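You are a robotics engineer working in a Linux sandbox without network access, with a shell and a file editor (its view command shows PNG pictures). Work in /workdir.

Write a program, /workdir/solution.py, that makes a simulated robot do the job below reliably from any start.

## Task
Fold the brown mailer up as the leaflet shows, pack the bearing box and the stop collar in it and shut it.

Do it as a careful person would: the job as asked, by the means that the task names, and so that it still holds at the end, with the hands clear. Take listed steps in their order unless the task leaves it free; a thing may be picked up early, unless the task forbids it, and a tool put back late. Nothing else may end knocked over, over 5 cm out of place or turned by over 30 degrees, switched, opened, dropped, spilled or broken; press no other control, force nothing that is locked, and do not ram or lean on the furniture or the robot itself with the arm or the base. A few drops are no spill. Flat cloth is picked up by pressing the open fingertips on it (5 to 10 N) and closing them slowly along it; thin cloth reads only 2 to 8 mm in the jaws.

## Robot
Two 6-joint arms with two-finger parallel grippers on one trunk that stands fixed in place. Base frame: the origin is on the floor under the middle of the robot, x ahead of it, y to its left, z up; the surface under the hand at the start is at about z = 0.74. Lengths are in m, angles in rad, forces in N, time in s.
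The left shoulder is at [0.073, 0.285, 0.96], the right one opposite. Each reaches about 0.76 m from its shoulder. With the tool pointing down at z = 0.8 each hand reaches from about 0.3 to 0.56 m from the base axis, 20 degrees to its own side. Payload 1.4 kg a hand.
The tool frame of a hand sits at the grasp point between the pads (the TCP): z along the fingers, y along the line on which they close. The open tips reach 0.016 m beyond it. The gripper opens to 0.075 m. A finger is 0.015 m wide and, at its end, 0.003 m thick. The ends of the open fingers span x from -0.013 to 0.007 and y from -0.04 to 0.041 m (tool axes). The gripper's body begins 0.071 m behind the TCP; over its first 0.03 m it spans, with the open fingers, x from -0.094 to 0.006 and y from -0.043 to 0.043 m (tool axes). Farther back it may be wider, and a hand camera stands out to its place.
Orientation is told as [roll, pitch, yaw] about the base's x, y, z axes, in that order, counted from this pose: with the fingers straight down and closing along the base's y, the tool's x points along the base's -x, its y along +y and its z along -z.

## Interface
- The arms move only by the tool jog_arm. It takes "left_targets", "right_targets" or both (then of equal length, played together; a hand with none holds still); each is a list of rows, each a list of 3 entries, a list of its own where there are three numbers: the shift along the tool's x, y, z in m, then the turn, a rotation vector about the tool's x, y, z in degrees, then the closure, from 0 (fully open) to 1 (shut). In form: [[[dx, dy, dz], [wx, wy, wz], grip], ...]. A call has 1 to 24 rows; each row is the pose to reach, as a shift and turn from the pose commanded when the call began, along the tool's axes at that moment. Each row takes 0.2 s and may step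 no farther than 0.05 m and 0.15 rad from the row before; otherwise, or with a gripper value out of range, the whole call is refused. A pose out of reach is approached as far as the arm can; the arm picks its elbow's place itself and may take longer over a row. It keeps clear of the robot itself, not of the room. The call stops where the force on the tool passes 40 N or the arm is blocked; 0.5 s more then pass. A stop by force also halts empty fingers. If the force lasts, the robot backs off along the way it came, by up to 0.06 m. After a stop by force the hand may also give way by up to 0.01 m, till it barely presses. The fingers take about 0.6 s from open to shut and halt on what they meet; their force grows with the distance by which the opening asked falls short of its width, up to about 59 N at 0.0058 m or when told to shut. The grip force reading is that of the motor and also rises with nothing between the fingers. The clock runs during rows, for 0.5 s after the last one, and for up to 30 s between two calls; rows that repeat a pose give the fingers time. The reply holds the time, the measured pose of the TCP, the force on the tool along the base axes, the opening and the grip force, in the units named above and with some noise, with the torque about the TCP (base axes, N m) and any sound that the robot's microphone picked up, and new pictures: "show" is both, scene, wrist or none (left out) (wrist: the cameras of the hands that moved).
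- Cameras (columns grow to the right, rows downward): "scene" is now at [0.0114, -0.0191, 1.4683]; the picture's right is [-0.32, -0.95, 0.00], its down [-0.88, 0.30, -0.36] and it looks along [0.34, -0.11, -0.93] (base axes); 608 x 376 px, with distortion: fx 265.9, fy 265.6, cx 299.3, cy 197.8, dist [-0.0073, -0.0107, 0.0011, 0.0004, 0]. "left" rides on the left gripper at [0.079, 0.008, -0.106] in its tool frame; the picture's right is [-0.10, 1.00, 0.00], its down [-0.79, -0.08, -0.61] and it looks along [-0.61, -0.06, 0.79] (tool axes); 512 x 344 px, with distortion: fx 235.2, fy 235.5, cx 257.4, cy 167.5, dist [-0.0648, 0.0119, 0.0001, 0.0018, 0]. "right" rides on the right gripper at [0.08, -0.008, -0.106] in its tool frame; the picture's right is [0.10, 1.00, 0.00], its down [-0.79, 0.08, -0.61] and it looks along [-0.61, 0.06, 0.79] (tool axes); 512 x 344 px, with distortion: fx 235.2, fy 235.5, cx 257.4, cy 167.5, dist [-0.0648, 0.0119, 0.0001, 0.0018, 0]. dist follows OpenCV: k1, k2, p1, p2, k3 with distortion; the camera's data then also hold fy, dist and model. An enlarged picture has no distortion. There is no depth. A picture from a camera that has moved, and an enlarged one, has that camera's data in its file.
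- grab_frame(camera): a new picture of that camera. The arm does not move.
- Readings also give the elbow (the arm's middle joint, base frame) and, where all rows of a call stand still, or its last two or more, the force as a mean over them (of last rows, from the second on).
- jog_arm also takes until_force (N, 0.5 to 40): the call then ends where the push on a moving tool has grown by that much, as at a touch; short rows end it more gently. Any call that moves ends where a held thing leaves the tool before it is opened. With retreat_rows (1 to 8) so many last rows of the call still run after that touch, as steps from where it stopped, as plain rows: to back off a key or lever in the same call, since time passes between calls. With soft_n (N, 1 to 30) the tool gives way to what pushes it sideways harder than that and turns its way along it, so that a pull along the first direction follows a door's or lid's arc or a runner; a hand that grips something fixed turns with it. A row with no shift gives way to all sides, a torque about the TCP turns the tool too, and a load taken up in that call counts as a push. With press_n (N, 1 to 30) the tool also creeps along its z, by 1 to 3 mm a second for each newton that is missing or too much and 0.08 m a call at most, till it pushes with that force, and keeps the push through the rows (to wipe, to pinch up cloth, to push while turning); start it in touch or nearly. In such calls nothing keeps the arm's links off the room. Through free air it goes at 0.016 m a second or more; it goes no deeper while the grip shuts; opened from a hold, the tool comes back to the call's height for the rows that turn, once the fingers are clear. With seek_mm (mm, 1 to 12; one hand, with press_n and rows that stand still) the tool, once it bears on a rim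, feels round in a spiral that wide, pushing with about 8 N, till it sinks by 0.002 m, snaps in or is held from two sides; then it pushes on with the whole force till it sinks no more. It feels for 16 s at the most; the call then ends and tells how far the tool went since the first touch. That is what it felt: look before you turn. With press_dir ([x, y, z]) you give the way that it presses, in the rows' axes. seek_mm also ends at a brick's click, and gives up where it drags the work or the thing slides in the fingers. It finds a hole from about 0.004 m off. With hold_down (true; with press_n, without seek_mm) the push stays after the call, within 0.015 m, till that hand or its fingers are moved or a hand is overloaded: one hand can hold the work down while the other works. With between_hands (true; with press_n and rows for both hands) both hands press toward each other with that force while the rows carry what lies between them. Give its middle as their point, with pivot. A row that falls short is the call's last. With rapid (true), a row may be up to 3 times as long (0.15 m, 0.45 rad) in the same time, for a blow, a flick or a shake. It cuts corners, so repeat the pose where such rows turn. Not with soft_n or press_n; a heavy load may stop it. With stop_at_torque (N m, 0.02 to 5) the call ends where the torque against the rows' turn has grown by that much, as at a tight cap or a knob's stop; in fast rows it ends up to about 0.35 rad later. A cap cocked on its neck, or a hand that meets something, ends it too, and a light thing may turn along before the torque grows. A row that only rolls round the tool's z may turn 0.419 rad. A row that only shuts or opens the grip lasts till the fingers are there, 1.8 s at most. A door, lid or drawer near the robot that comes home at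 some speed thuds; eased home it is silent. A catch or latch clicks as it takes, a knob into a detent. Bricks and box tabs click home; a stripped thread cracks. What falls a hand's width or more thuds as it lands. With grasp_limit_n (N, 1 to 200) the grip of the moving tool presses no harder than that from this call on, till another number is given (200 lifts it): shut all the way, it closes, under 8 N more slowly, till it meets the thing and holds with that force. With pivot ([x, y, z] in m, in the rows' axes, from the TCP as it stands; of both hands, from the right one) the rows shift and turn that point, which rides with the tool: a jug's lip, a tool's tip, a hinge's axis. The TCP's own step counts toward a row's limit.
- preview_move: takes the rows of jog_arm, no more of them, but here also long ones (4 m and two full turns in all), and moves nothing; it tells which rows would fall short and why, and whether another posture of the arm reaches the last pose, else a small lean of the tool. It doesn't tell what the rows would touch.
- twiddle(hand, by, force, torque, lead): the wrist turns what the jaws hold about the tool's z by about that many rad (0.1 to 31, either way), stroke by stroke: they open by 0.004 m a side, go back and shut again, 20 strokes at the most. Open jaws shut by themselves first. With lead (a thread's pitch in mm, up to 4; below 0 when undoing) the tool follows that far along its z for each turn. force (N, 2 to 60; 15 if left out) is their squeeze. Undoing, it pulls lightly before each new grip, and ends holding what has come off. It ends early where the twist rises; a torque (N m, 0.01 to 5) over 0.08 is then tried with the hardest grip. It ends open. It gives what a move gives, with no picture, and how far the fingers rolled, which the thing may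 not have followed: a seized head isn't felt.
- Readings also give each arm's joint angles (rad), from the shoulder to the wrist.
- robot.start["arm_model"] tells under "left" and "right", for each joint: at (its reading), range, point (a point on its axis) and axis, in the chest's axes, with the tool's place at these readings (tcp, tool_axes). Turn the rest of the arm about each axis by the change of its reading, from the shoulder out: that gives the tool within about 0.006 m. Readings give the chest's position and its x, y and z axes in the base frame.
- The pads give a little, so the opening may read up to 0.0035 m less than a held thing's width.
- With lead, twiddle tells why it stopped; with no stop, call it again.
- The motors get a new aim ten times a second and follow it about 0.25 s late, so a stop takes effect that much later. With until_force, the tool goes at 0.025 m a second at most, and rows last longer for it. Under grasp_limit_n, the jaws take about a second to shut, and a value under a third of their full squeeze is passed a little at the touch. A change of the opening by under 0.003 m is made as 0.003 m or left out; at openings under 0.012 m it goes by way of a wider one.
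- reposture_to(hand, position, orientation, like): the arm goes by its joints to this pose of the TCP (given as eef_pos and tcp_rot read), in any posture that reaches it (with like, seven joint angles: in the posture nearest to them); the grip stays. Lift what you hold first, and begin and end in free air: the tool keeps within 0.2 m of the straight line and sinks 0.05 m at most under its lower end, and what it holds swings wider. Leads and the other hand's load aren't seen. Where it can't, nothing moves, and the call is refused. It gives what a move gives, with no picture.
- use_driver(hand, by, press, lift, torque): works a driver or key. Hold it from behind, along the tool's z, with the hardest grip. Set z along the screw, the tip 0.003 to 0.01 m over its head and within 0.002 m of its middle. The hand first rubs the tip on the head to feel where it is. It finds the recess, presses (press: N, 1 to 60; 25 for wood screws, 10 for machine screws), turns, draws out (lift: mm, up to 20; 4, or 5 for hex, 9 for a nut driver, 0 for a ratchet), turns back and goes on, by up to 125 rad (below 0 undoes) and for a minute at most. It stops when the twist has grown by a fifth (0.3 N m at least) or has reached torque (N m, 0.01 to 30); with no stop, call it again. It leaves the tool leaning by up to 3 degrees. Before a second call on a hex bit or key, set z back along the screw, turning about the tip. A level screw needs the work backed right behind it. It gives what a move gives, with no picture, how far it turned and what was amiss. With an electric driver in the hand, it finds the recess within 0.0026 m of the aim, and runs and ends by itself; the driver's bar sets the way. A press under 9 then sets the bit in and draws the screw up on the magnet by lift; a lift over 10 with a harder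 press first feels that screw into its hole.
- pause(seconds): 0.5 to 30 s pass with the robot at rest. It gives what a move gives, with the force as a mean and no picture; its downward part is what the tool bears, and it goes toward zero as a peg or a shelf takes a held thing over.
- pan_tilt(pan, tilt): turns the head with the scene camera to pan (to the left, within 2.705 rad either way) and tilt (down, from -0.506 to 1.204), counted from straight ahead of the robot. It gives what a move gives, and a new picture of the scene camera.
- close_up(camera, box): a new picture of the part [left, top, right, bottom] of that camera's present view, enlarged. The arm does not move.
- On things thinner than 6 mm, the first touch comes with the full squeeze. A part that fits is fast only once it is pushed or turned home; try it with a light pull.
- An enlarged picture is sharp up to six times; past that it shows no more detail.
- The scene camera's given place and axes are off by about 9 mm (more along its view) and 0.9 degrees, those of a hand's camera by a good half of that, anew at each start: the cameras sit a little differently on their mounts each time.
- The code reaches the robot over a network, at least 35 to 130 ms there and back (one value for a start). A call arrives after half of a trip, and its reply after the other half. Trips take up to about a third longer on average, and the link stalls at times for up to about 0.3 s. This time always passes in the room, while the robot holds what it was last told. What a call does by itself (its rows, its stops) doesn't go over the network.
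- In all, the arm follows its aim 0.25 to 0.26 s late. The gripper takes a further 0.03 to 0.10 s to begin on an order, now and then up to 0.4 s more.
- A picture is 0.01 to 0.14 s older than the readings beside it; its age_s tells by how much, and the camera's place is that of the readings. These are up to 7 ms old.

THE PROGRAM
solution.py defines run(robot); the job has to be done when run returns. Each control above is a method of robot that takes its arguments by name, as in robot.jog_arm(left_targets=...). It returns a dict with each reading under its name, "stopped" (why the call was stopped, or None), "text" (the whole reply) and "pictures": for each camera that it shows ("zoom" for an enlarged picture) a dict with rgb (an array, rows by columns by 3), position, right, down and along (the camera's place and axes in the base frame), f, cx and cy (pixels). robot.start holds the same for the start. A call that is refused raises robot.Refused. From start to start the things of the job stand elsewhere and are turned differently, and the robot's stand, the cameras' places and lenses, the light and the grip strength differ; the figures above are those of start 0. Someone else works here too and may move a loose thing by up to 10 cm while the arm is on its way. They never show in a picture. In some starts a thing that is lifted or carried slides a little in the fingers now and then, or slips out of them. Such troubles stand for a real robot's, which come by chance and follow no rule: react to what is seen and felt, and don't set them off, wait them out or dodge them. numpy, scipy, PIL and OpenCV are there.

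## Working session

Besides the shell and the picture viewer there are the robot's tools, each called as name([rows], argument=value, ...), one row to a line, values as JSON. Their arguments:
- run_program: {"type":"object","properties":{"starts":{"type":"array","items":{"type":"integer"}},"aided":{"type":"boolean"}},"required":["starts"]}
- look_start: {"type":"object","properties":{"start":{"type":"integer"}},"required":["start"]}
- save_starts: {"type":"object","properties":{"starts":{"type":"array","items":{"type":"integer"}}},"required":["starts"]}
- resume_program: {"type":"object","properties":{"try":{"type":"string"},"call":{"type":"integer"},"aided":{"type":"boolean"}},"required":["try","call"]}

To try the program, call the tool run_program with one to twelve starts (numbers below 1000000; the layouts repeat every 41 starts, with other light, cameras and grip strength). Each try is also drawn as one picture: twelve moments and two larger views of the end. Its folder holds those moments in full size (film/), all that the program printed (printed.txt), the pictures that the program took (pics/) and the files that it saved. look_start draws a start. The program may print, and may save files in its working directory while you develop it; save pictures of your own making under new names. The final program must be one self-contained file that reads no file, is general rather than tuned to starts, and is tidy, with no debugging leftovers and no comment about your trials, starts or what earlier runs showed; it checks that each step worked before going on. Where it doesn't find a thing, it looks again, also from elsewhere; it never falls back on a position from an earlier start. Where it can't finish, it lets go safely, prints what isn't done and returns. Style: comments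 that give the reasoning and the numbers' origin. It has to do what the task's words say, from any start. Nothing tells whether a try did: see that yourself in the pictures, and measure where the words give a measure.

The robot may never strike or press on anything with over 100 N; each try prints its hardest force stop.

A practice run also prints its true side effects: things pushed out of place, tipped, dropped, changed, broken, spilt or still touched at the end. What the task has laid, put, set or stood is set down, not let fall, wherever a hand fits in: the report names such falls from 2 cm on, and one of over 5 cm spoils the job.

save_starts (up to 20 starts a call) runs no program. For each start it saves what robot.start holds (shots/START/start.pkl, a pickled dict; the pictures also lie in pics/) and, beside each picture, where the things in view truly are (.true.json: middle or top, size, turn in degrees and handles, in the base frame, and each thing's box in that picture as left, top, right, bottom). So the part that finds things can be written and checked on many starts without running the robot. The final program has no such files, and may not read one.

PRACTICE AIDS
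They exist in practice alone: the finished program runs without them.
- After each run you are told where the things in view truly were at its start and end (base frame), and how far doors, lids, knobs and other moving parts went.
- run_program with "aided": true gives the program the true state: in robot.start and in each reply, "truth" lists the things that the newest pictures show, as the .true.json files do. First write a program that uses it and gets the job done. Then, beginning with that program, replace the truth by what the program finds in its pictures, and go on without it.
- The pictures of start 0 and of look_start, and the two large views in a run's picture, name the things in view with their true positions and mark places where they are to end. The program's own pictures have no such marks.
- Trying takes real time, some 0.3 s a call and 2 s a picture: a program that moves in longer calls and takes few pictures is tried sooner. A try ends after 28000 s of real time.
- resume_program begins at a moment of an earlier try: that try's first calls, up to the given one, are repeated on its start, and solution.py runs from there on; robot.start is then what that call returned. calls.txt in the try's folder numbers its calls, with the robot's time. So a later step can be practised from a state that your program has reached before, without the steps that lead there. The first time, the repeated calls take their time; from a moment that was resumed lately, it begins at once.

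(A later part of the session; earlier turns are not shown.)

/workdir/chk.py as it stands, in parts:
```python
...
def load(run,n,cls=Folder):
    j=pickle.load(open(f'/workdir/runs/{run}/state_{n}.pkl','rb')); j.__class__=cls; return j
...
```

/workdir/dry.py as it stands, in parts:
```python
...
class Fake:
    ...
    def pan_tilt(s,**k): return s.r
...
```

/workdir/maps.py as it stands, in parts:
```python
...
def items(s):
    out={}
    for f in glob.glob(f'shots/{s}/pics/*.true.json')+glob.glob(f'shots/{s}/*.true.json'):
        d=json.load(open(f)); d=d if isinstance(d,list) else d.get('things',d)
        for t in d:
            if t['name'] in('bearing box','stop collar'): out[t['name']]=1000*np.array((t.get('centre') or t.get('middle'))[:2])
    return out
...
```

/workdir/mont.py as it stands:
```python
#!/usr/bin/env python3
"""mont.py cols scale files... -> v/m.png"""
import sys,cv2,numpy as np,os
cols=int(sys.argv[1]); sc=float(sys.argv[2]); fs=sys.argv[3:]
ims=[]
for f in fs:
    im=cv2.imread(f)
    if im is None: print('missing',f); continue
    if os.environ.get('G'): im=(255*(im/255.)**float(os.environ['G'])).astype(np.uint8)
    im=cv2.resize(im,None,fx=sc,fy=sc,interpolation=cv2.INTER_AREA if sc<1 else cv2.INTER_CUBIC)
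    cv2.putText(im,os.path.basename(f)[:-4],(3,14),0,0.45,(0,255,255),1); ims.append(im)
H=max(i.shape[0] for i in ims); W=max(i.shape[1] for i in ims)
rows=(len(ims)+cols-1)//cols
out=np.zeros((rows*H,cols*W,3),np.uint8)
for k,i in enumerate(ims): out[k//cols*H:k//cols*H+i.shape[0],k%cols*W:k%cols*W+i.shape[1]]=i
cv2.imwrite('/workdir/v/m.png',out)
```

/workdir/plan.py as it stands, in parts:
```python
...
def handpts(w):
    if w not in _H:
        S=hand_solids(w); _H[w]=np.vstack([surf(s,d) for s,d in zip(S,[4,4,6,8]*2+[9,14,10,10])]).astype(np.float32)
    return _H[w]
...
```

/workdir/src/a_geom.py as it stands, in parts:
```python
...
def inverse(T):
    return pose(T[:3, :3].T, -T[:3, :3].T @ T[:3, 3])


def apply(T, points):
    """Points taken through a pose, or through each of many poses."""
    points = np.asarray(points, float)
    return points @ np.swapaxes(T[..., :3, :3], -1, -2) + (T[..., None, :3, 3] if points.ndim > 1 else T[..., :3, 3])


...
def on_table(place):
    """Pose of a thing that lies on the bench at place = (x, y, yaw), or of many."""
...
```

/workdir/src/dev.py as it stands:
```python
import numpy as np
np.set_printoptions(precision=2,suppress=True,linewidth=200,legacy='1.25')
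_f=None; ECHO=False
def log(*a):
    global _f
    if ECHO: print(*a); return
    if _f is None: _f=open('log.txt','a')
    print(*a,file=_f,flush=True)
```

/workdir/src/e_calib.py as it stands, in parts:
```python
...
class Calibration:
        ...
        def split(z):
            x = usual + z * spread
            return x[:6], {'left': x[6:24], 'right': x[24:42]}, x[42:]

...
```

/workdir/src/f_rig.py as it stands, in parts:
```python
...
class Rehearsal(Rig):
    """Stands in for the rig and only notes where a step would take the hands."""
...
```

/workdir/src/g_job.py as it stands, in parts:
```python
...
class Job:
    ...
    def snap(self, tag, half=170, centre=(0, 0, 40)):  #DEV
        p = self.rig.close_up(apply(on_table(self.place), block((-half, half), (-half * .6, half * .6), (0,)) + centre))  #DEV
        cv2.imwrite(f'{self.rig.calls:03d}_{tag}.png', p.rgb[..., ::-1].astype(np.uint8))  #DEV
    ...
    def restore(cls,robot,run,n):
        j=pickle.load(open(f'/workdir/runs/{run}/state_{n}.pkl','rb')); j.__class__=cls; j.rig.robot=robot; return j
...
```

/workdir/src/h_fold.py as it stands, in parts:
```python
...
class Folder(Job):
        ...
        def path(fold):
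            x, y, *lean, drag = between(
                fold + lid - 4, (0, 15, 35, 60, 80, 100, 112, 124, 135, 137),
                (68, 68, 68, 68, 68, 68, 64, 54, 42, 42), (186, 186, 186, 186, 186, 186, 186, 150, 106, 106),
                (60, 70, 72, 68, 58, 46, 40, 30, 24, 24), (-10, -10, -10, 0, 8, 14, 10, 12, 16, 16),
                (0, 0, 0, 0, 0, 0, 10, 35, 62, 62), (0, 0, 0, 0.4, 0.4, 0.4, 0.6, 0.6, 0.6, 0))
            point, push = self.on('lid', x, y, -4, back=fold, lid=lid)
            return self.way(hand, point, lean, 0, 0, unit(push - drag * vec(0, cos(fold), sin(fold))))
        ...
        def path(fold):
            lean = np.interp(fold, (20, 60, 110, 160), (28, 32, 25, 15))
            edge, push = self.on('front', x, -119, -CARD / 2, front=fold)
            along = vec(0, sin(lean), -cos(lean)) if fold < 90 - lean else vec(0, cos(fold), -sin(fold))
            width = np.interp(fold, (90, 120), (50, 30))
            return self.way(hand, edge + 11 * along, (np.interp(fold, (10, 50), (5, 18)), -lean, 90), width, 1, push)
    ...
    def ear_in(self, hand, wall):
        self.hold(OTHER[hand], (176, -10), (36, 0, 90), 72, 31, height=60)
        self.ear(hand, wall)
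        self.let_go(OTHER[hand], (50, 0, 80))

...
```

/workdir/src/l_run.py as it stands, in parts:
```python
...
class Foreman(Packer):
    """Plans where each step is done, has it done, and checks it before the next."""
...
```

```bash
cd /workdir; ./lg 074_start6 'SAVED.*side_wall' 50 | cut -c1-220; echo; ./lg 074_start8 'SAVED' 24 | cut -c1-220
```

```text
SAVED 251 before side_wall 464s
253 touch cop 37 F [-1.6 -0.5 -5.5] tips [-227.7 -25.6 1.6] [-162.8 -26 4.7] w65.0 g 0.1 | BW=82 FW=82 LBE=79 LFE=86 lid=-24 RLW=18 M[443, -42, 741] -93.0
254 down cop 1 F [-8.1 -1.8 -25.3] tips [-230.3 -25.7 2.4] [-165.5 -25.8 4.2] w64.8 g 0.0 | BW=82 FW=82 LBE=79 LFE=86 lid=-24 RLW=18 M[443, -42, 742] -93.0
255 down cop -13 F [-8.1 -0.4 -24.9] tips [-230.5 -25.6 2.1] [-165.7 -25.7 3.6] w64.8 g 0.1 | BW=82 FW=82 LBE=79 LFE=86 lid=-24 RLW=18 M[443, -42, 742] -93.0
256 closed cop -18 F [-8.1 0.1 -24.4] tips [-230.2 -24.9 2] [-166.2 -24.9 3.4] w64.0 g 12.6 | BW=82 FW=82 LBE=79 LFE=86 lid=-24 RLW=18 M[443, -42, 742] -93.0
257 tilted cop -41 F [-4.7 13.8 -20.4] tips [-222.2 -26.2 39] [-167.7 -26.8 7.5] w62.9 g 5.2 | BW=82 FW=82 LBE=79 LFE=86 LIW=30 lid=-24 RFE=81 M[443, -42, 742] -93.0
263 490s hold r [31.1 9.9 6.7] e[-2 2 1] F[3.8 -0 21.9] w0.0 | BW=82 FW=82 LBE=79 LFE=86 LIW=9 lid=-24 RBE=80 RFE=81 RLW=18 M[443, -42, 741] -93.0
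264 492s under l [-218.4 -4.1 1.4] e[-7 4 -1] F[-2.9 0.8 1.5] w0.0 | BW=82 FW=82 LBE=79 LFE=86 LIW=9 lid=-24 RBE=80 RFE=81 M[443, -42, 741] -93.0
265 493s bend 14 f1.2 l [-204.8 -6 42.8] e[0 2 -1] F[-1.2 1.4 -0.7] w0.0 | BW=82 FW=82 LBE=79 LFE=86 LIW=18 LOW=12 LWT=6 lid=-24 RBE=80 RFE=81 M[443, -42, 741] -93.0
266 494s bend 28 f1.3 l [-188.3 -6.4 71.5] e[-1 2 0] F[-0.9 1.6 -1.1] w0.0 | BW=82 FW=82 LBE=79 LFE=86 LIW=21 LOW=26 LWT=8 lid=-24 RBE=80 RFE=81 M[443, -42, 741] -93.0
267 496s bend 42 f1.4 l [-167 -6.7 92] e[-0 1 1] F[-0.8 1.8 -0.8] w0.0 | BW=82 FW=82 LBE=79 LFE=86 LIW=21 LOW=40 LWT=8 RBE=80 RFE=81 M[443, -42, 741] -93.0
268 497s bend 57 f1.3 l [-141.7 -6.8 105.2] e[1 1 2] F[-0.6 1.7 0.2] w12.7 | BW=82 FW=82 LBE=81 LFE=86 LIW=21 LOW=55 LWT=8 RBE=80 RFE=81 M[443, -42, 741] -93.0
269 499s bend 71 f1.1 l [-115.3 -9.4 107.8] e[-0 -1 -2] F[-0.8 0.3 0.3] w29.5 | BW=82 FW=82 LBE=85 LFE=86 LIW=20 LOW=70 LWT=8 RBE=80 RFE=81 M[443, -42, 741] -93.0
270 500s bend 85 f1.2 l [-87.8 -8.7 111.2] e[1 -1 1] F[-0.5 0.3 0.2] w44.2 | BW=82 FW=82 LBE=88 LFE=88 LIW=20 LOW=84 LWT=8 RBE=80 RFE=81 M[443, -42, 741] -93.0
271 502s bend 98 f1.1 l [-65.1 -9.6 107.5] e[-1 -2 4] F[-0.7 -1.3 1] w56.1 | BW=82 FW=82 LBE=90 LFE=90 LIW=26 LWT=12 RBE=80 RFE=81 M[443, -42, 741] -93.0
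272 503s bend 36 f1.5 l [-57.4 -8.8 103.8] e[0 2 5] F[-1.3 0.4 1.3] w59.1 | BW=82 FW=82 LBE=90 LFE=90 LIW=30 LWT=18 RBE=80 RFE=81 M[443, -42, 741] -93.0
273 504s bend 44 f2.0 l [-50.9 -7.5 99.1] e[1 5 6] F[0.7 2 2] w64.1 | BW=82 FW=82 LBE=90 LFE=90 LIW=32 LWT=24 RBE=80 RFE=81 M[443, -42, 741] -93.0
274 505s bend 51 f2.7 l [-47.2 -8.3 94.5] e[1 5 7] F[0.1 1 1.4] w64.3 | BW=82 FW=82 LBE=90 LFE=90 LIW=34 LWT=30 RBE=80 RFE=81 M[443, -42, 741] -93.0
275 506s bend 56 f3.5 l [-46.5 -8.3 89.4] e[0 7 6] F[-0 1.7 2.7] w64.3 | BW=82 FW=82 LBE=90 LFE=90 LIW=35 LWT=34 RBE=80 RFE=81 M[443, -42, 741] -93.0
276 507s bend 71 f4.3 l [-48.3 -14.4 80] e[-2 2 -1] F[-0.6 1.6 2.1] w61.3 | BW=82 FW=82 LBE=90 LFE=90 LIW=37 LWT=41 RBE=80 RFE=81 M[443, -42, 741] -93.0
277 509s bend 97 f4.1 l [-52.7 -19.1 66.5] e[-5 -0 -7] F[0.4 0.1 2.1] w54.7 | BW=82 FW=82 LBE=89 LFE=89 LIW=38 LWT=60 RBE=80 RFE=81 M[443, -42, 741] -93.0
278 510s bend 113 f3.2 l [-57.8 -18.5 58.2] e[-7 2 1] F[0.7 0.2 3.3] w46.8 | BW=82 FW=82 LBE=89 LFE=88 LIW=42 LOW=83 LWT=72 RBE=80 RFE=81 M[443, -42, 741] -93.0
279 511s bend 128 f3.0 l [-62.9 -18.3 50.3] e[-7 2 3] F[0 -0.1 2.1] w41.3 | BW=82 FW=82 LBE=88 LFE=89 LIW=59 LOW=85 LWT=66 RBE=80 RFE=81 M[443, -42, 741] -93.0
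280 513s low l [-74.3 -19.2 6.5] e[-6 -3 -2] F[0.5 -1.2 0.7] w30.8 | BW=83 FW=83 LBE=89 LFE=89 LWT=81 lid=-24 RBE=80 RFE=81 M[443, -42, 741] -93.0
281 515s shut 30 l [-86.9 -18.3 7.4] e[-2 -2 -3] F[0.1 0.2 0.4] w8.5 | BW=83 FW=83 LBE=90 LFE=90 LIW=111 LWT=69 lid=-24 RBE=80 RFE=81 M[443, -42, 741] -93.0
285 522s push 8 clicks 0 l [-93.6 -17.1 15.2] e[-2 0 0] F[-0.7 -0.9 8.3] w8.5 | BW=83 FW=83 LBE=90 LFE=90 LIW=111 LWT=69 lid=-24 RBE=80 RFE=81 M[443, -42, 741] -93.0
286 524s push 14 clicks 0 l [-94.4 -17.8 15.1] e[-1 -1 -0] F[-0.6 -3.6 13.6] w8.5 | BW=83 FW=83 LBE=90 LFE=90 LIW=111 LWT=69 lid=-24 RBE=80 RFE=81 M[443, -42, 741] -93.0
287 525s push 20 clicks 0 l [-93.5 -14.8 17.6] e[1 3 2] F[-0.2 -2 21.2] w8.5 | BW=83 FW=83 LBE=90 LFE=90 LIW=111 LWT=69 lid=-24 RBE=80 RFE=81 M[443, -42, 741] -93.0
295 543s top clicks 0 l [-72.7 -5.8 66.4] e[16 1 -3] F[1.6 -0.1 23] w0.0 | BW=86 FW=86 LBE=119 LFE=119 LIW=75 LOW=67 LWT=42 lid=-24 RFE=81 RLW=18 M[443, -41, 741] -93.0
locate ('left outer', 'lid') [446.4 -48.2 -94.1 95.6 -24.4] moved [0.5 0.7 0.1] 196 0.8 iou 0.862 | LBE=84 LFE=86 LIW=66 LOW=51 LWT=42 RBE=80 RFE=81 RLW=18 M[443, -42, 741] -93.0
locate ('left outer', 'lid') [446.4 -48.2 -94 51.1 -24.5] moved [0.5 0.7 0.1] 223 0.86 iou 0.911 | LBE=84 LFE=86 LIW=66 LOW=51 LWT=42 RBE=80 RFE=81 RLW=18 M[443, -42, 741] -93.0
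NOT DONE ('side_wall', 'left') {'left outer': 51, 'lid': -24} | LBE=84 LFE=86 LIW=66 LOW=51 LWT=42 RBE=80 RFE=81 RLW=18 M[443, -42, 741] -93.0
Traceback (most recent call last):
 File "solution.py", line 6, in run
 j.prepare(); j.work(); log('FINISHED')
 ~~~~~~^^
 File "/workdir/src/l_run.py", line 169, in work
 self.fold(self.scripts[k:])
 ~~~~~~~~~^^^^^^^^^^^^^^^^^^
 File "/workdir/src/l_run.py", line 132, in fold
 raise Failed('dev stop') #DEV
 ^^^^^^^^^^^^^^^^^^^^^^^^
a_geom.Failed: dev stop


SAVED 198 before ear_in 391s
201 398s hold r [173.6 -8 4.6] e[-1 1 -2] F[5.4 1.4 28.9] w71.9 | BW=87 FW=95 LFE=-39 lid=-26 RBE=79 RFE=-39 RLW=19 M[462, -55, 742] -95.0
203 403s behind l [-127.4 72.6 13.9] e[0 2 -3] F[0.1 2.4 0.1] w0.0 | BW=92 LFE=-39 RBE=79 RFE=-39 M[462, -55, 742] -95.0
204 404s bend 1 f1.5 l [-130.2 59.9 13.7] e[-0 5 -3] F[-0.3 4.5 -1] w0.0 | BW=92 LFE=-39 RBE=79 RFE=-39 M[455, -53, 742] -93.0
205 406s bend 13 f2.3 l [-131.4 51.7 15.2] e[-3 8 -2] F[-2.2 3.2 -0.1] w0.0 | BW=92 LFE=-39 RBE=79 RFE=-39 M[451, -52, 743] -92.0 tilt 1
206 407s bend 48 f3.5 l [-120 29.4 15.8] e[4 -7 -2] F[-0.4 1.3 0.5] w0.0 | BW=92 LBE=26 LFE=-39 RBE=79 RFE=-39 M[446, -50, 742] -90.0
207 408s bend 70 f2.4 l [-107.4 20.9 18] e[-1 1 0] F[-2 2.7 -1.7] w0.0 | BW=92 LBE=61 LFE=-39 RBE=79 RFE=-39 M[446, -50, 742] -90.0
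208 409s bend 96 f2.6 l [-89.9 12.2 16.9] e[1 -4 -1] F[-1.1 -1.2 -1.2] w0.0 | BW=92 LBE=105 LFE=-39 RBE=79 RFE=-39 M[446, -50, 742] -90.0
209 410s bend 125 f2.5 l [-68.5 18.4 19.5] e[5 -2 2] F[-0.5 -0.6 0] w0.0 | BW=82 FW=95 LBE=148 LFE=-39 RBE=79 RFE=-39 M[447, -50, 742] -90.0
210 412s bend 155 f2.0 l [-53.8 35.5 21.8] e[4 3 4] F[-0.5 -0.2 0.2] w0.0 | BW=67 FW=95 LBE=172 lid=-27 RBE=78 RFE=-39 M[447, -50, 742] -91.0
212 416s free l [-129.6 18.6 82.4] e[1 -2 -5] F[-0 -1.1 -1.1] w0.0 | BW=70 LBE=91 LFE=-39 RBE=78 RFE=-39 M[447, -50, 742] -91.0
locate ('left back ear', 'front', 'back') [441.2 -39.5 -90.1 92.9 90.6 73.2] moved [-14.5 4.9 4] 259 0.92 iou 0.891 | LBE=91 LFE=-39 RBE=78 RFE=-39 RLW=19 M[447, -50, 742] -91.0
NOT DONE ('ear_in', 'left', 'back') {'left back ear': 93, 'front': 91, 'back': 73} | LBE=91 LFE=-39 RBE=78 RFE=-39 RLW=19 M[447, -50, 742] -91.0
Traceback (most recent call last):
 File "solution.py", line 6, in run
 j.prepare(); j.work(); log('FINISHED')
 ~~~~~~^^
 File "/workdir/src/l_run.py", line 169, in work
 self.fold(self.scripts[k:])
 ~~~~~~~~~^^^^^^^^^^^^^^^^^^
 File "/workdir/src/l_run.py", line 132, in fold
 raise Failed('dev stop') #DEV
 ^^^^^^^^^^^^^^^^^^^^^^^^
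a_geom.Failed: dev stop
```

```bash
cd /workdir; for s in 0 3 4 6 7 8 9 14; do echo "== $s"; awk '/SAVED.*ear_in/{p=1} /SAVED.*side_wall/{p=0} p' runs/074_start$s/log.txt | grep -E " (behind|bend|free) " | python3 -c "
import sys,re
o=[]
for l in sys.stdin:
    m=re.search(r'(behind|bend -?\d+|free).*?([lr]) \[ *(\S+) +(\S+) +(\S+) *\].*F\[ *(\S+) +(\S+) +(\S+) *\].*\| (.*) M\[(\d+), (\S+),',l)
    t=dict(x.split('=') for x in m.group(9).split())
    if m.group(1)=='behind':
        if o: print(' '.join(o))
        w='B' if float(m.group(4))>0 else 'F'; k=m.group(2).upper()+w+'E'; o=[k]
    o.append('%s/%s z%.0f f%.0f|'%(t.get(k,'?'),t.get(w+'W','?'),float(m.group(5)),(float(m.group(6))**2+float(m.group(7))**2)**.5))
print(' '.join(o))
"; done
```

```text
== 0
RBE ?/103 z13 f2| 17/101 z16 f2| 43/94 z13 f2| 64/93 z13 f2| 85/92 z12 f1| 108/92 z15 f1| 132/89 z14 f0| 152/87 z14 f1| 78/? z79 f1|
LBE ?/92 z12 f1| 26/92 z13 f2| 44/92 z17 f2| 65/92 z18 f2| 87/92 z17 f2| 108/91 z18 f1| 130/87 z20 f1| 152/82 z18 f2| 78/? z85 f1|
== 3
RBE ?/? z12 f1| 17/? z13 f2| 40/94 z12 f2| 61/93 z11 f2| 83/92 z9 f2| 107/92 z11 f1| 132/89 z12 f2| 152/88 z10 f1| 78/? z78 f1|
LBE 2/91 z12 f1| 27/91 z12 f1| 46/91 z14 f3| 67/91 z15 f2| 88/91 z15 f2| 108/91 z17 f1| 130/87 z19 f1| 152/82 z18 f1| 78/82 z83 f2|
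== 4
RBE 1/102 z13 f2| 17/99 z14 f2| 40/94 z12 f2| 61/93 z11 f2| 83/92 z11 f1| 108/92 z12 f1| 133/88 z15 f1| 151/88 z12 f2| 78/? z80 f1|
LBE 3/92 z13 f3| 29/92 z14 f1| 46/92 z17 f1| 66/92 z17 f1| 88/92 z17 f1| 110/91 z17 f1| 133/88 z16 f0| 153/87 z14 f1| 79/? z83 f0|
== 6
RBE -2/? z13 f0| 14/102 z16 f3| 38/95 z12 f3| 60/93 z11 f1| 84/92 z10 f2| 111/92 z13 f1| 136/89 z13 f1| 156/85 z13 f1| 80/85 z78 f0|
LBE -2/92 z12 f1| 23/92 z11 f2| 41/92 z16 f2| 63/92 z17 f2| 86/92 z18 f2| 110/90 z18 f1| 132/87 z17 f1| 152/83 z18 f2| 79/82 z81 f1|
RFE -6/99 z20 f3| 14/99 z21 f1| 33/96 z16 f2| 49/94 z15 f2| 79/93 z21 f2| 107/90 z21 f2| 133/86 z20 f1| 157/85 z21 f0| 81/85 z84 f1|
LFE -6/85 z16 f1| 10/85 z19 f0| 28/86 z19 f1| 45/87 z20 f1| 77/92 z24 f2| 111/87 z26 f2| 142/84 z24 f1| 166/82 z23 f1| 86/82 z87 f1|
== 7
LBE -2/105 z12 f1| 22/97 z13 f2| 40/94 z13 f3| 63/93 z12 f2| 85/92 z12 f2| 109/92 z13 f2| 133/89 z14 f2| 154/86 z13 f1| 79/86 z78 f1|
RBE -1/92 z13 f1| 27/92 z12 f1| 43/92 z16 f2| 62/92 z18 f2| 82/92 z18 f1| 103/92 z19 f2| 127/88 z19 f1| 150/84 z18 f1| 78/? z85 f1|
== 8
RBE ?/102 z11 f1| 24/96 z11 f2| 44/94 z10 f2| 68/93 z10 f1| 89/92 z11 f2| 112/92 z11 f1| 134/89 z12 f1| 152/87 z12 f1| 79/87 z78 f0|
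LBE ?/92 z14 f2| 2/92 z14 f5| 2/92 z15 f4| 26/92 z16 f1| 61/92 z18 f3| 105/92 z17 f2| 148/82 z20 f1| 172/67 z22 f1| 91/70 z82 f1|
== 9
RBE -2/? z12 f2| 21/98 z14 f2| 40/94 z13 f2| 62/93 z12 f2| 84/92 z11 f2| 106/92 z11 f1| 130/90 z14 f1| 155/86 z14 f2| 80/? z80 f0|
LBE -1/92 z13 f2| 23/92 z13 f2| 41/92 z16 f2| 60/92 z18 f1| 81/92 z19 f1| 106/92 z17 f0| 129/88 z18 f1| 151/83 z17 f1| 78/? z84 f3|
== 14
RBE -3/104 z14 f1| 14/101 z14 f2| 38/95 z11 f2| 62/93 z10 f1| 86/92 z10 f1| 112/92 z10 f2| 136/90 z10 f0| 160/86 z13 f1| 82/? z79 f1|
LBE -3/92 z14 f1| 22/92 z15 f2| 42/92 z17 f2| 62/92 z17 f2| 85/92 z18 f0| 110/90 z18 f1| 134/86 z18 f0| 154/82 z16 f2| 79/? z84 f0|
```

```bash
cd /workdir; cat > solution.py <<'E'
import sys; sys.path.insert(0,'/workdir/src')
from l_run import *
def run(robot):
    j=Foreman.restore(robot,'074_start8',198)
    st=j.st
    def st2(tag,*h):
        st(tag,*h)
        if tag.startswith(('behind','bend')):
            j.snap(tag.split()[0],110,(-120,40,30)); log({k:v['now'] for k,v in j.rig.truth.items() if 'now' in v and k in j.rig.fresh and ('left' in k)})
    j.st=st2
    try:
        j.ear_in('left','back')
    except Exception:
        import traceback; log(traceback.format_exc()[-700:])
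    finally:
        robot.pan_tilt(pan=2.5,tilt=-0.5)
E
```

```text
(no output)
```

resume_program(try="074_start8", call=198, aided=true)

```text
start 8: the program ran to its end; ended at 422 s after 24 calls; force stops 0; side effects: none; picture: runs/076_start8/film.png
truly, at the start (base frame, m): brown mailer middle [0.38, -0.196, 0.741], turned -69.0 degrees; bearing box middle [0.391, 0.217, 0.749], turned 128.0 degrees; brown mailer inside top [0.384, -0.194, 0.743], turned -69.0 degrees; stop collar middle [0.55, -0.389, 0.748], turned 141.0 degrees; brown mailer right front ear middle [0.34, -0.334, 0.741], turned to -0.0 degrees (shut 90.0, open 0.0); brown mailer right inner wall middle [0.449, -0.377, 0.741], turned to 0.0 degrees (shut 90.0, open 0.0); brown mailer right wall top middle [0.437, -0.345, 0.741], turned to 0.0 degrees (shut 90.0, open 0.0); brown mailer right outer wall middle [0.424, -0.313, 0.741], turned to -0.0 degrees (shut 90.0, open 0.0); brown mailer front wall middle [0.298, -0.227, 0.741], turned to 0.0 degrees (shut 90.0, open 0.0)
truly, at the end (base frame, m): brown mailer middle [0.45, -0.051, 0.742], turned -92.0 degrees; bearing box middle [0.38, 0.319, 0.749], turned 89.0 degrees; brown mailer inside top [0.454, -0.051, 0.743], turned -92.0 degrees; brown mailer left back ear middle [0.495, 0.037, 0.778], turned to 91.0 degrees (shut 90.0, open 0.0); brown mailer left lid wing middle [0.57, 0.051, 0.839], turned to 0.0 degrees (shut 90.0, open 0.0); brown mailer left outer wall middle [0.453, 0.074, 0.742], turned to 0.0 degrees (shut 90.0, open 0.0); brown mailer left wall top middle [0.454, 0.109, 0.742], turned to -0.1 degrees (shut 90.0, open 0.0); brown mailer right inner wall middle [0.445, -0.245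, 0.741], turned to 0.4 degrees (shut 90.0, open 0.0); brown mailer left inner wall middle [0.455, 0.143, 0.742], turned to 0.2 degrees (shut 90.0, open 0.0); brown mailer right wall top middle [0.445, -0.211, 0.742], turned to -0.5 degrees (shut 90.0, open 0.0); brown mailer left front ear middle [0.383, 0.06, 0.773], turned to -39.2 degrees (shut 90.0, open 0.0); brown mailer right outer wall middle [0.446, -0.176, 0.742], turned to 0.0 degrees (shut 90.0, open 0.0); brown mailer right front ear middle [0.377, -0.159, 0.773], turned to -39.2 degrees (shut 90.0, open 0.0); brown mailer back wall middle [0.517, -0.053, 0.771], turned to 70.3 degrees (shut 90.0, open 0.0); brown mailer right back ear middle [0.491, -0.147, 0.778], turned to 78.5 degrees (shut 90.0, open 0.0); brown mailer lid middle [0.567, -0.054, 0.839], turned to -26.8 degrees (shut 90.0, open 0.0)
truly, parts that move: brown mailer right front ear turns from 90 (shut) to 0 (open) degrees: -0 at the start, -72.9 to -0 on the way, -39.2 at the end; brown mailer right inner wall turns from 90 (shut) to 0 (open) degrees: 0 at the start, -0.4 to 0.6 on the way, 0.4 at the end; brown mailer right wall top turns from 90 (shut) to 0 (open) degrees: 0 at the start, -0.5 to 0.3 on the way, -0.5 at the end; brown mailer right outer wall turns from 90 (shut) to 0 (open) degrees: -0 at the start, -0.6 to 0.7 on the way, 0 at the end; brown mailer front wall turns from 90 (shut) to 0 (open) degrees: 0 at the start, 0 to 161.7 on the way, 94.6 at the end; brown mailer left outer wall turns from 90 (shut) to 0 (open) degrees: -0 at the start, -2.2 to 2.1 on the way, 0 at the end; brown mailer left back ear turns from 90 (shut) to 0 (open) degrees: 0 at the start, -78.8 to 172 on the way, 91 at the end; brown mailer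 left wall top turns from 90 (shut) to 0 (open) degrees: 0 at the start, -0.4 to 1.2 on the way, -0.1 at the end
```

```bash
cd /workdir; cut -c1-250 runs/076_start8/log.txt | head -9; python3 mont.py 2 0.9 $(ls runs/076_start8/2*_be*.png | head -4)
```

```text
201 398s hold r [173.7  -4.9   6. ] e[-2.  3. -1.] F[ 5.5  1.8 29.6] w71.9 | BW=87 FW=95 LFE=-39 lid=-26 RBE=79 RFE=-39 RLW=19 TF=-1 M[462, -55, 742] -95.0
203 404s behind l [-130.7   75.3   12.8] e[-3.  4. -4.] F[-1.1  2.3 -0.3] w0.0 | BW=91 LBE=-4 LFE=-39 RBE=79 RFE=-39 M[461, -55, 742] -95.0
{'left outer wall': 0.0, 'left back ear': -3.9, 'left wall top': -0.3, 'left inner wall': 0.2, 'left front ear': -39.2, 'left lid wing': 0.0}
205 405s bend 4 f1.5 l [-131.9   58.4   16.1] e[-2.  4. -1.] F[ 0.7 -0.2  0.5] w0.0 | BW=91 LBE=1 LFE=-39 RBE=79 RFE=-39 ROW=1 M[456, -53, 743] -93.0 tilt 1
{'left outer wall': 0.0, 'left back ear': 1.2, 'left wall top': -0.3, 'left inner wall': 0.2, 'left front ear': -39.2, 'left lid wing': 0.0}
207 406s bend 14 f2.1 l [-132.8   50.8   15.2] e[-6.  9. -2.] F[-0.9  4.  -1.6] w0.0 | BW=91 LBE=2 LFE=-39 RBE=79 RFE=-39 M[451, -52, 742] -92.0
{'left outer wall': 0.1, 'left back ear': 2.1, 'left wall top': -0.3, 'left inner wall': 0.2, 'left front ear': -39.2, 'left lid wing': 0.0}
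209 408s bend 53 f3.6 l [-117.9   27.    14.9] e[ 6. -8. -3.] F[0.4 2.  0.3] w0.0 | BW=91 LBE=38 LFE=-39 RBE=79 RFE=-39 M[448, -51, 742] -91.0
{'left outer wall': 0.0, 'left back ear': 38.4, 'left wall top': -0.1, 'left inner wall': 0.2, 'left front ear': -39.2, 'left lid wing': 0.0}
```

View /workdir/v/m.png

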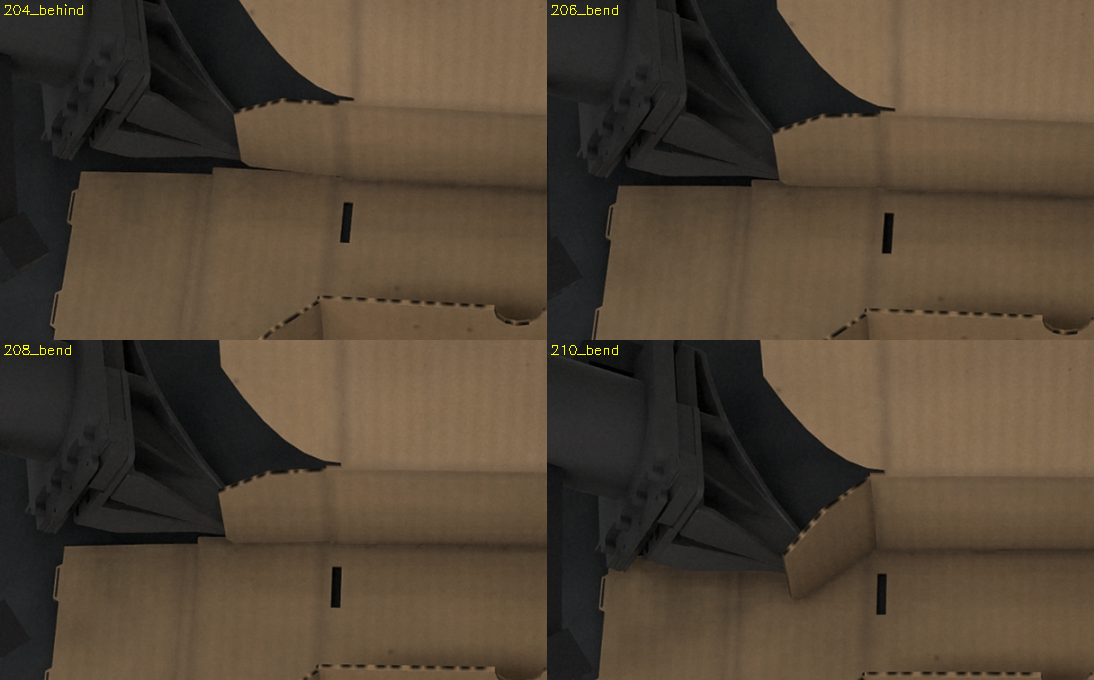

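```bash
cd /workdir; cat > /tmp/c1.py <<'E'
import sys; sys.path.insert(0,'/workdir/src'); sys.path.insert(0,'/workdir')
from chk import *
from l_run import *
np.set_printoptions(precision=0,suppress=True)
j=load('074_start8',198,Foreman)
real=j.rig; j.rig=Rehearsal(real); j.ear_in('left','back'); W=j.rig.noted['left']; j.rig=real
F=inverse(on_table(j.place))
for w in W:
    H=apply(F@w.pose,handpts(0)); t=np.linalg.norm(H-apply(F,w.point),axis=1); k=np.where(t>30,H[:,2],99).argmin()
    print(apply(F,w.point),'low',H[k],'tool',handpts(0)[k])
print(real.arms['left'].errors.round(1))
E
python3 /tmp/c1.py; sed -n 1,30p plan.py | cut -c1-220
```

```text
[-205.   40.   45.] low [-313.  113.   45.] tool [-94.  46. -62.]
[-180.  112.   22.] low [-288.  185.   22.] tool [-94.  46. -62.]
[-110.  112.   17.] low [-218.  185.   17.] tool [-94.  46. -62.]
[-101.   87.   16.] low [-209.  160.   16.] tool [-94.  46. -62.]
[-128.   71.   17.] low [-236.  144.   17.] tool [-94.  46. -62.]
[-130.   55.   17.] low [-218.   31.   17.] tool [  6.  46. -62.]
[-126.   38.   17.] low [-213.   15.   18.] tool [  6.  46. -62.]
[-115.   25.   18.] low [-225.   95.   17.] tool [-94.  46. -62.]
[-100.   18.   18.] low [-220.   70.   16.] tool [-94.  46. -62.]
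[-84.  17.  18.] low [-211.   45.   20.] tool [-94.  46. -62.]
[-68.  23.  18.] low [-99.  26.  24.] tool [-24.   6.  -4.]
[-56.  35.  17.] low [-87.  32.  25.] tool [-24.   6.  -4.]
[-62.  28.  18.] low [-93.  28.  24.] tool [-24.   6.  -4.]
[-69.  22.  18.] low [-100.   26.   24.] tool [-24.   6.  -4.]
[-77.  19.  18.] low [-207.   36.   22.] tool [-94.  46. -62.]
[-86.  17.  18.] low [-213.   49.   19.] tool [-94.  46. -62.]
[-95.  17.  18.] low [-218.   63.   16.] tool [-94.  46. -62.]
[-104.   19.   18.] low [-221.   76.   16.] tool [-94.  46. -62.]
[-117.   17.   18.] low [-234.   75.   16.] tool [-94.  46. -62.]
[-131.   21.   88.] low [-248.   78.   86.] tool [-94.  46. -62.]
[  2.  -0.   2.   9.   0.   2.  21. -12. -18.   0.  -3.   0.   2.   3.   4.   0.  -0.   0.]
import sys; sys.path.insert(0,'/workdir/src')
from f_rig import *
from scipy.ndimage import distance_transform_edt
from scipy.spatial import ConvexHull,cKDTree
def surf(S,d):
    H=ConvexHull(S); out=[]
    for t in H.simplices:
        a,b,c=S[t]; n=int(max(np.linalg.norm(b-a),np.linalg.norm(c-a),np.linalg.norm(c-b))/d*1.5)+1
        out+=[a+(b-a)*i/n+(c-a)*j/n for i in range(n+1) for j in range(n+1-i)]
    out=np.array(out); _,i=np.unique(np.round(out/d),axis=0,return_index=True); return out[i]
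_H={}
def handpts(w):
    if w not in _H:
        S=hand_solids(w); _H[w]=np.vstack([surf(s,d) for s,d in zip(S,[4,4,6,8]*2+[9,14,10,10])]).astype(np.float32)
    return _H[w]
def _fill(n):
    P=np.array(PANELS[n][3],np.float32); g=Grid(P.min(0),P.max(0)+1,2); m=g.fill([P]).ravel()>0
    return np.column_stack([g.points[m],np.zeros(m.sum())])
FILL={n:_fill(n) for n in PANELS}
LO=vec(-260,-200,-6); RES=3.; SH=(174,170,85)
def field(A,skip=(),extra=None):
    P=np.vstack([apply(T,FILL[n]) for n,T in panel_poses(A).items() if n not in skip]+([extra] if extra is not None else []))
    i=np.round((P-LO)/RES).astype(int); i=i[((i>=0)&(i<SH)).all(1)]; V=np.ones(SH,bool); V[tuple(i.T)]=False
    return (distance_transform_edt(V)*RES-1.5).astype(np.float32)
def vmargin(hand,Rs,ps):
    sh=vec(60,300*SIDE[hand],960); w=ps-Rs@LINKS[5]-sh; sw=np.arctan2(w[:,1],w[:,0]); c,s=np.cos(sw)[:,None],np.sin(sw)[:,None]
    M0=c*Rs[:,0]+s*Rs[:,1]; M1=-s*Rs[:,0]+c*Rs[:,1]; M2=Rs[:,2]; pit=np.arctan2(M0[:,2],M2[:,2])%(2*np.pi)
    u=np.hypot(w[:,0],w[:,1])-20-74*np.sin(pit); v=w[:,2]-74*np.cos(pit); a,b=264,np.hypot(60,245); st=(u*u+v*v-a*a-b*b)/(2*a*b); e=np.arccos(np.clip(st,-1,1))
    q2=np.arctan2(u,v)-np.arctan2(b*np.sin(e),a+b*np.cos(e)); q3=e+np.arctan2(60,245)
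    q=np.degrees(np.column_stack([sw,q2,q3,pit-q2-q3,np.arcsin(np.clip(-M1[:,2],-1,1)),np.arctan2(M1[:,0],M1[:,1])])); q[:,3]=wrap(q[:,3])
```

```bash
cd /workdir; cat src/e_calib.py; for s in 0 1 3 4 5 6 7 8 9 14; do echo -n "$s "; grep -E "^calibrated" runs/074_start$s/log.txt | cut -c1-150; done; grep -B14 "^calibrated" runs/074_start8/log.txt | cut -c1-200
```

```text
from d_vision import *  #DEV


# ---------------------------------------------------------------- calibration

SCENE_SPREAD = vec(7, 7, 8, 0.7, 0.7, 0.7)      # the scene camera's stated 9 mm and 0.9 degrees
SIGHT_FLOOR = vec(0.5, 0.5, 0.5, 0.1, 0.1, 0.1)  # play in the joints, which no model removes


class Calibration:
    """Finds the errors of both arms and all cameras from views of the flat blank.

    The blank is a target of known shape, so each view gives the camera's pose over it. The
    fingers in the same view give the camera's pose on the hand. All views together, with the
    errors' usual spread, fix one frame in which arms and cameras agree to a millimetre or two."""

    def __init__(self, arms):
        self.arms = arms
        self.begin(None)

    def begin(self, place):
        """Starts afresh, with the blank's rough place."""
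        self.scene, self.place, self.sights, self.mounts = np.zeros(6), place, [], []
        for arm in self.arms.values():
            arm.errors = ARM_USUAL.copy()

    def camera(self, picture, scene=None, errors=None):
        """True pose of the camera that took the picture."""
        if picture.arm is None:
            return picture.told @ nudge(self.scene if scene is None else scene)
        errors = picture.arm.errors if errors is None else errors[picture.arm.name]
        return picture.arm.true_pose(picture.joints, errors) @ picture.mount @ nudge(errors[12:])

    def guesses(self, picture):
        """Camera poses over the blank that are worth refining, the likeliest first.

        Before calibration a hand camera may look up to 15 degrees past where it is believed to,
        so all such turns are tried: brown should lie just inside the outline and not outside."""
        camera = inverse(on_table(self.place)) @ picture.pose
        points, outward = (np.vstack([EDGES[name][k] for name in PANELS])[::2] for k in (0, 1))
        grid = Grid((-260, -150), (260, 320), 1)
        outer = grid.lookup(grid.fill([panel[3] for panel in PANELS.values()]), points + 6 * outward) == 0
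        pairs = apply(inverse(camera), np.vstack([(points + k * outward)[outer] for k in (-9, 9)]))
        brown = cv2.GaussianBlur((warmth(picture.rgb) > BROWN).astype(np.float32), (0, 0), 3)
        brown[picture.hidden > 0] = np.nan
        turns = block(*(np.arange(-most, most + 1, step) for most, step in ((15, 1.5), (15, 1.5), (8, 4))))
        scores = []
        for R in rot(turns):
            inside, outside = picture.lookup(brown, picture.pixels(pairs @ R), np.nan).reshape(2, -1)
            scores.append(np.nansum(inside - outside - 0.3))
        chosen = []
        for by in turns[np.argsort(scores)[::-1]]:
            if all(np.linalg.norm(by - other) > 5 for other in chosen) and len(chosen) < 4:
                chosen.append(by)
        return [camera @ pose(rot(by)) for by in chosen]

    def add(self, picture):
        """Takes in a view of the blank; tells whether it was of use."""
        flat, best = panel_poses({}), None
        for camera in self.guesses(picture):
            for reaches in ((20, 14, 9), (9, 5, 3), (3, 2, 2)):
                fit = EdgeFit([picture], lambda x: [{n: inverse(camera @ nudge(x)) @ T for n, T in flat.items()}],
                              np.zeros(6), (15, 15, 15, 3, 3, 3), reaches)
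                camera = camera @ nudge(fit.x)
            if best is None or fit.count() > best[0].count():
                best = fit, camera
            if fit.share() > 0.8:
                break
        fit, camera = best
        log('sight', picture.arm and picture.arm.name, fit.count(), round(fit.share(), 2))  #DEV
        if fit.count() < 50 or fit.share() < 0.65:
            return False
        self.sights.append((picture, camera, fit.whitener(SIGHT_FLOOR)))
        if picture.arm is not None:
            fit = EdgeFit([picture], lambda x: [{'hand': inverse(picture.mount @ nudge(x))}],
                          picture.arm.errors[12:], ARM_SPREAD[12:], (14, 8, 4, 2), finger_silhouette)
            log('  fingers', fit.count(), fit.x.round(1))  #DEV
            if fit.count() >= 18:
                self.mounts.append((picture.arm.name, fit.x, fit.whitener((1, 1, 1, 0.1, 0.1, 0.1))))
        self.adjust()
        return True

    def adjust(self):
        usual = np.concatenate([np.zeros(6), ARM_USUAL, ARM_USUAL, self.place])
        spread = np.concatenate([SCENE_SPREAD, ARM_SPREAD, ARM_SPREAD, vec(100, 100, 20)])

        def split(z):
            x = usual + z * spread
            return x[:6], {'left': x[6:24], 'right': x[24:42]}, x[42:]

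        def misfit(z):
            scene, errors, place = split(z)
            return np.concatenate(
                [white @ as_nudge(inverse(on_table(place) @ camera) @ self.camera(picture, scene, errors))
                 for picture, camera, white in self.sights]
                + [white @ (errors[name][12:] - mount) for name, mount, white in self.mounts] + [z])

        now = np.concatenate([self.scene, self.arms['left'].errors, self.arms['right'].errors, self.place])
        result = least_squares(misfit, (now - usual) / spread, loss='soft_l1', f_scale=2, max_nfev=6)
        self.scene, errors, self.place = split(result.x)
        self.cost = result.cost  #DEV
        for name, arm in self.arms.items():
            arm.errors = errors[name]
0 calibrated 29 [355.6  -94.69 -20.26] [ 0.3  0.   0.3  0.2 -0.2 -4.3] [ 0.  -0.2  0.3 -1.8  0.   1.5]
1 calibrated 36 [ 278.1   -18.78 -105.25] [-0.   0.6  0.4  3.5  0.4  0.4] [ 0.4  0.6  0.7  0.3  0.3 -2.6]
3 calibrated 33 [ 409.21    4.84 -102.83] [-0.5  0.5 -0.5 -1.7  0.3 -0.3] [-1.2  0.3  0.7  2.6 -0.8 -4.1]
4 calibrated 35 [ 377.33 -138.1    37.51] [-0.6  0.8  0.3  1.7 -0.2  2.5] [ 0.3  0.4  0.3  2.2  0.8 -2.2]
5 calibrated 48 [ 239.05   14.83 -114.79] [-0.4  1.1  0.3  0.6 -0.3  0.5] [ 0.7  0.2  0.8  3.8  2.2 -3.8]
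6 calibrated 25 [466.77 -62.45 -77.52] [-0.7  0.3 -0.3 -3.2  0.4 -1.4] [-0.4  0.5  0.3 -0.1  1.6  0.3]
7 calibrated 39 [ 311.22 -177.92 -106.85] [-0.7  0.6  0.7 -1.2 -0.8  2.2] [-0.3 -0.2 -0.2  1.6 -0.6  3.3]
8 calibrated 124 [ 375.89 -184.87  -68.67] [ 1.7 -0.5  1.6  8.9  0.3  2. ] [ 0.6  0.2  0.1 -0.1  1.  -1. ]
9 calibrated 25 [335.13  14.91 -95.57] [ 0.3  0.2  1.   0.1  0.8 -1.3] [-0.6  0.5  1.1  2.  -1.6  0.7]
14 calibrated 42 [543.27 -23.17 136.02] [-0.5  0.5  0.4 -1.9  1.5  0.7] [-0.  -0.4  1.3  1.9  2.1 -4.4]
sight left 111 0.9
  fingers 7 [ 0.8  1.9  0.1 -0.1  0.  -0. ]
sight left 145 0.94
  fingers 23 [3.3 3.5 2.3 0.1 0.1 0. ]
sight left 89 0.96
  fingers 22 [2.2 4.6 3.3 0.1 0.1 0.1]
sight right 127 0.96
  fingers 16 [-0.   4.9 -0.9 -0.1  0.   0. ]
sight right 101 0.97
  fingers 7 [ 0.1  3.8 -0.4 -0.2  0.  -0.1]
sight right 129 0.9
  fingers 23 [ 1.2  4.  -2.  -0.1 -0.  -0.3]
sight right 96 0.91
  fingers 23 [-0.9  5.3 -1.4 -0.5  0.4 -0.3]
calibrated 124 [ 375.89 -184.87  -68.67] [ 1.7 -0.5  1.6  8.9  0.3  2. ] [ 0.6  0.2  0.1 -0.1  1.  -1. ]
```

```bash
cd /workdir; cat replay.py | cut -c1-200; ls runs/074_start8/pics | head -30; head -12 runs/074_start8/log.txt | cut -c1-200; cat runs/074_start8/pics/$(ls runs/074_start8/pics | grep left.json | head -1) | head -c 900
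```

```text
"""offline: a robot that serves saved pictures in order (raw.pkl)"""
import sys; sys.path.insert(0,'/workdir/src')
from i_shut import *
import dev
def job(run):
    raw=pickle.load(open(f'/workdir/runs/{run}/raw.pkl','rb'))
    class R: start=raw[0][2]
    j=Packer(R)
    def pic(k):
        j.rig.reply=raw[k][2]; return j.rig.picture(raw[k][1],raw[k][0])
    return j,raw,pic
def overlay(p,place,A={},col=(0,255,0),im=None):
    im=np.ascontiguousarray(np.clip(p.rgb[...,::-1]*1.5,0,255).astype(np.uint8)) if im is None else im
    for o in footprint(place,A): cv2.polylines(im,[np.round(p.project(o)).astype(np.int32)],True,col,1)
    return im
000_left.json
000_left.png
000_right.json
000_right.png
000_scene.json
000_scene.png
002_scene.json
002_scene.png
003_zoom.json
003_zoom.png
006_left.json
006_left.png
008_left.json
008_left.png
011_left.json
011_left.png
013_left.json
013_left.png
017_right.json
017_right.png
020_right.json
020_right.png
022_right.json
022_right.png
025_right.json
025_right.png
029_scene.json
029_scene.png
030_zoom.json
030_zoom.png
blank [ 392. -194.  -68.] 1.07
sight None 238 0.95
sight left 47 0.6
sight left 111 0.9
  fingers 7 [ 0.8  1.9  0.1 -0.1  0.  -0. ]
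sight left 145 0.94
  fingers 23 [3.3 3.5 2.3 0.1 0.1 0. ]
sight left 89 0.96
  fingers 22 [2.2 4.6 3.3 0.1 0.1 0.1]
sight right 127 0.96
  fingers 16 [-0.   4.9 -0.9 -0.1  0.   0. ]
sight right 101 0.97
{"position": [0.308, 0.4262, 1.0454], "right": [0.0979, 0.9952, 0.0094], "down": [0.7901, -0.0834, 0.6073], "along": [0.6052, -0.0519, -0.7944], "f": 235.2, "cx": 257.4, "cy": 167.5, "fy": 235.5, "dist": [-0.0648, 0.0119, 0.0001, 0.0018, 0], "model": "radial", "age_s": 0.021}
```

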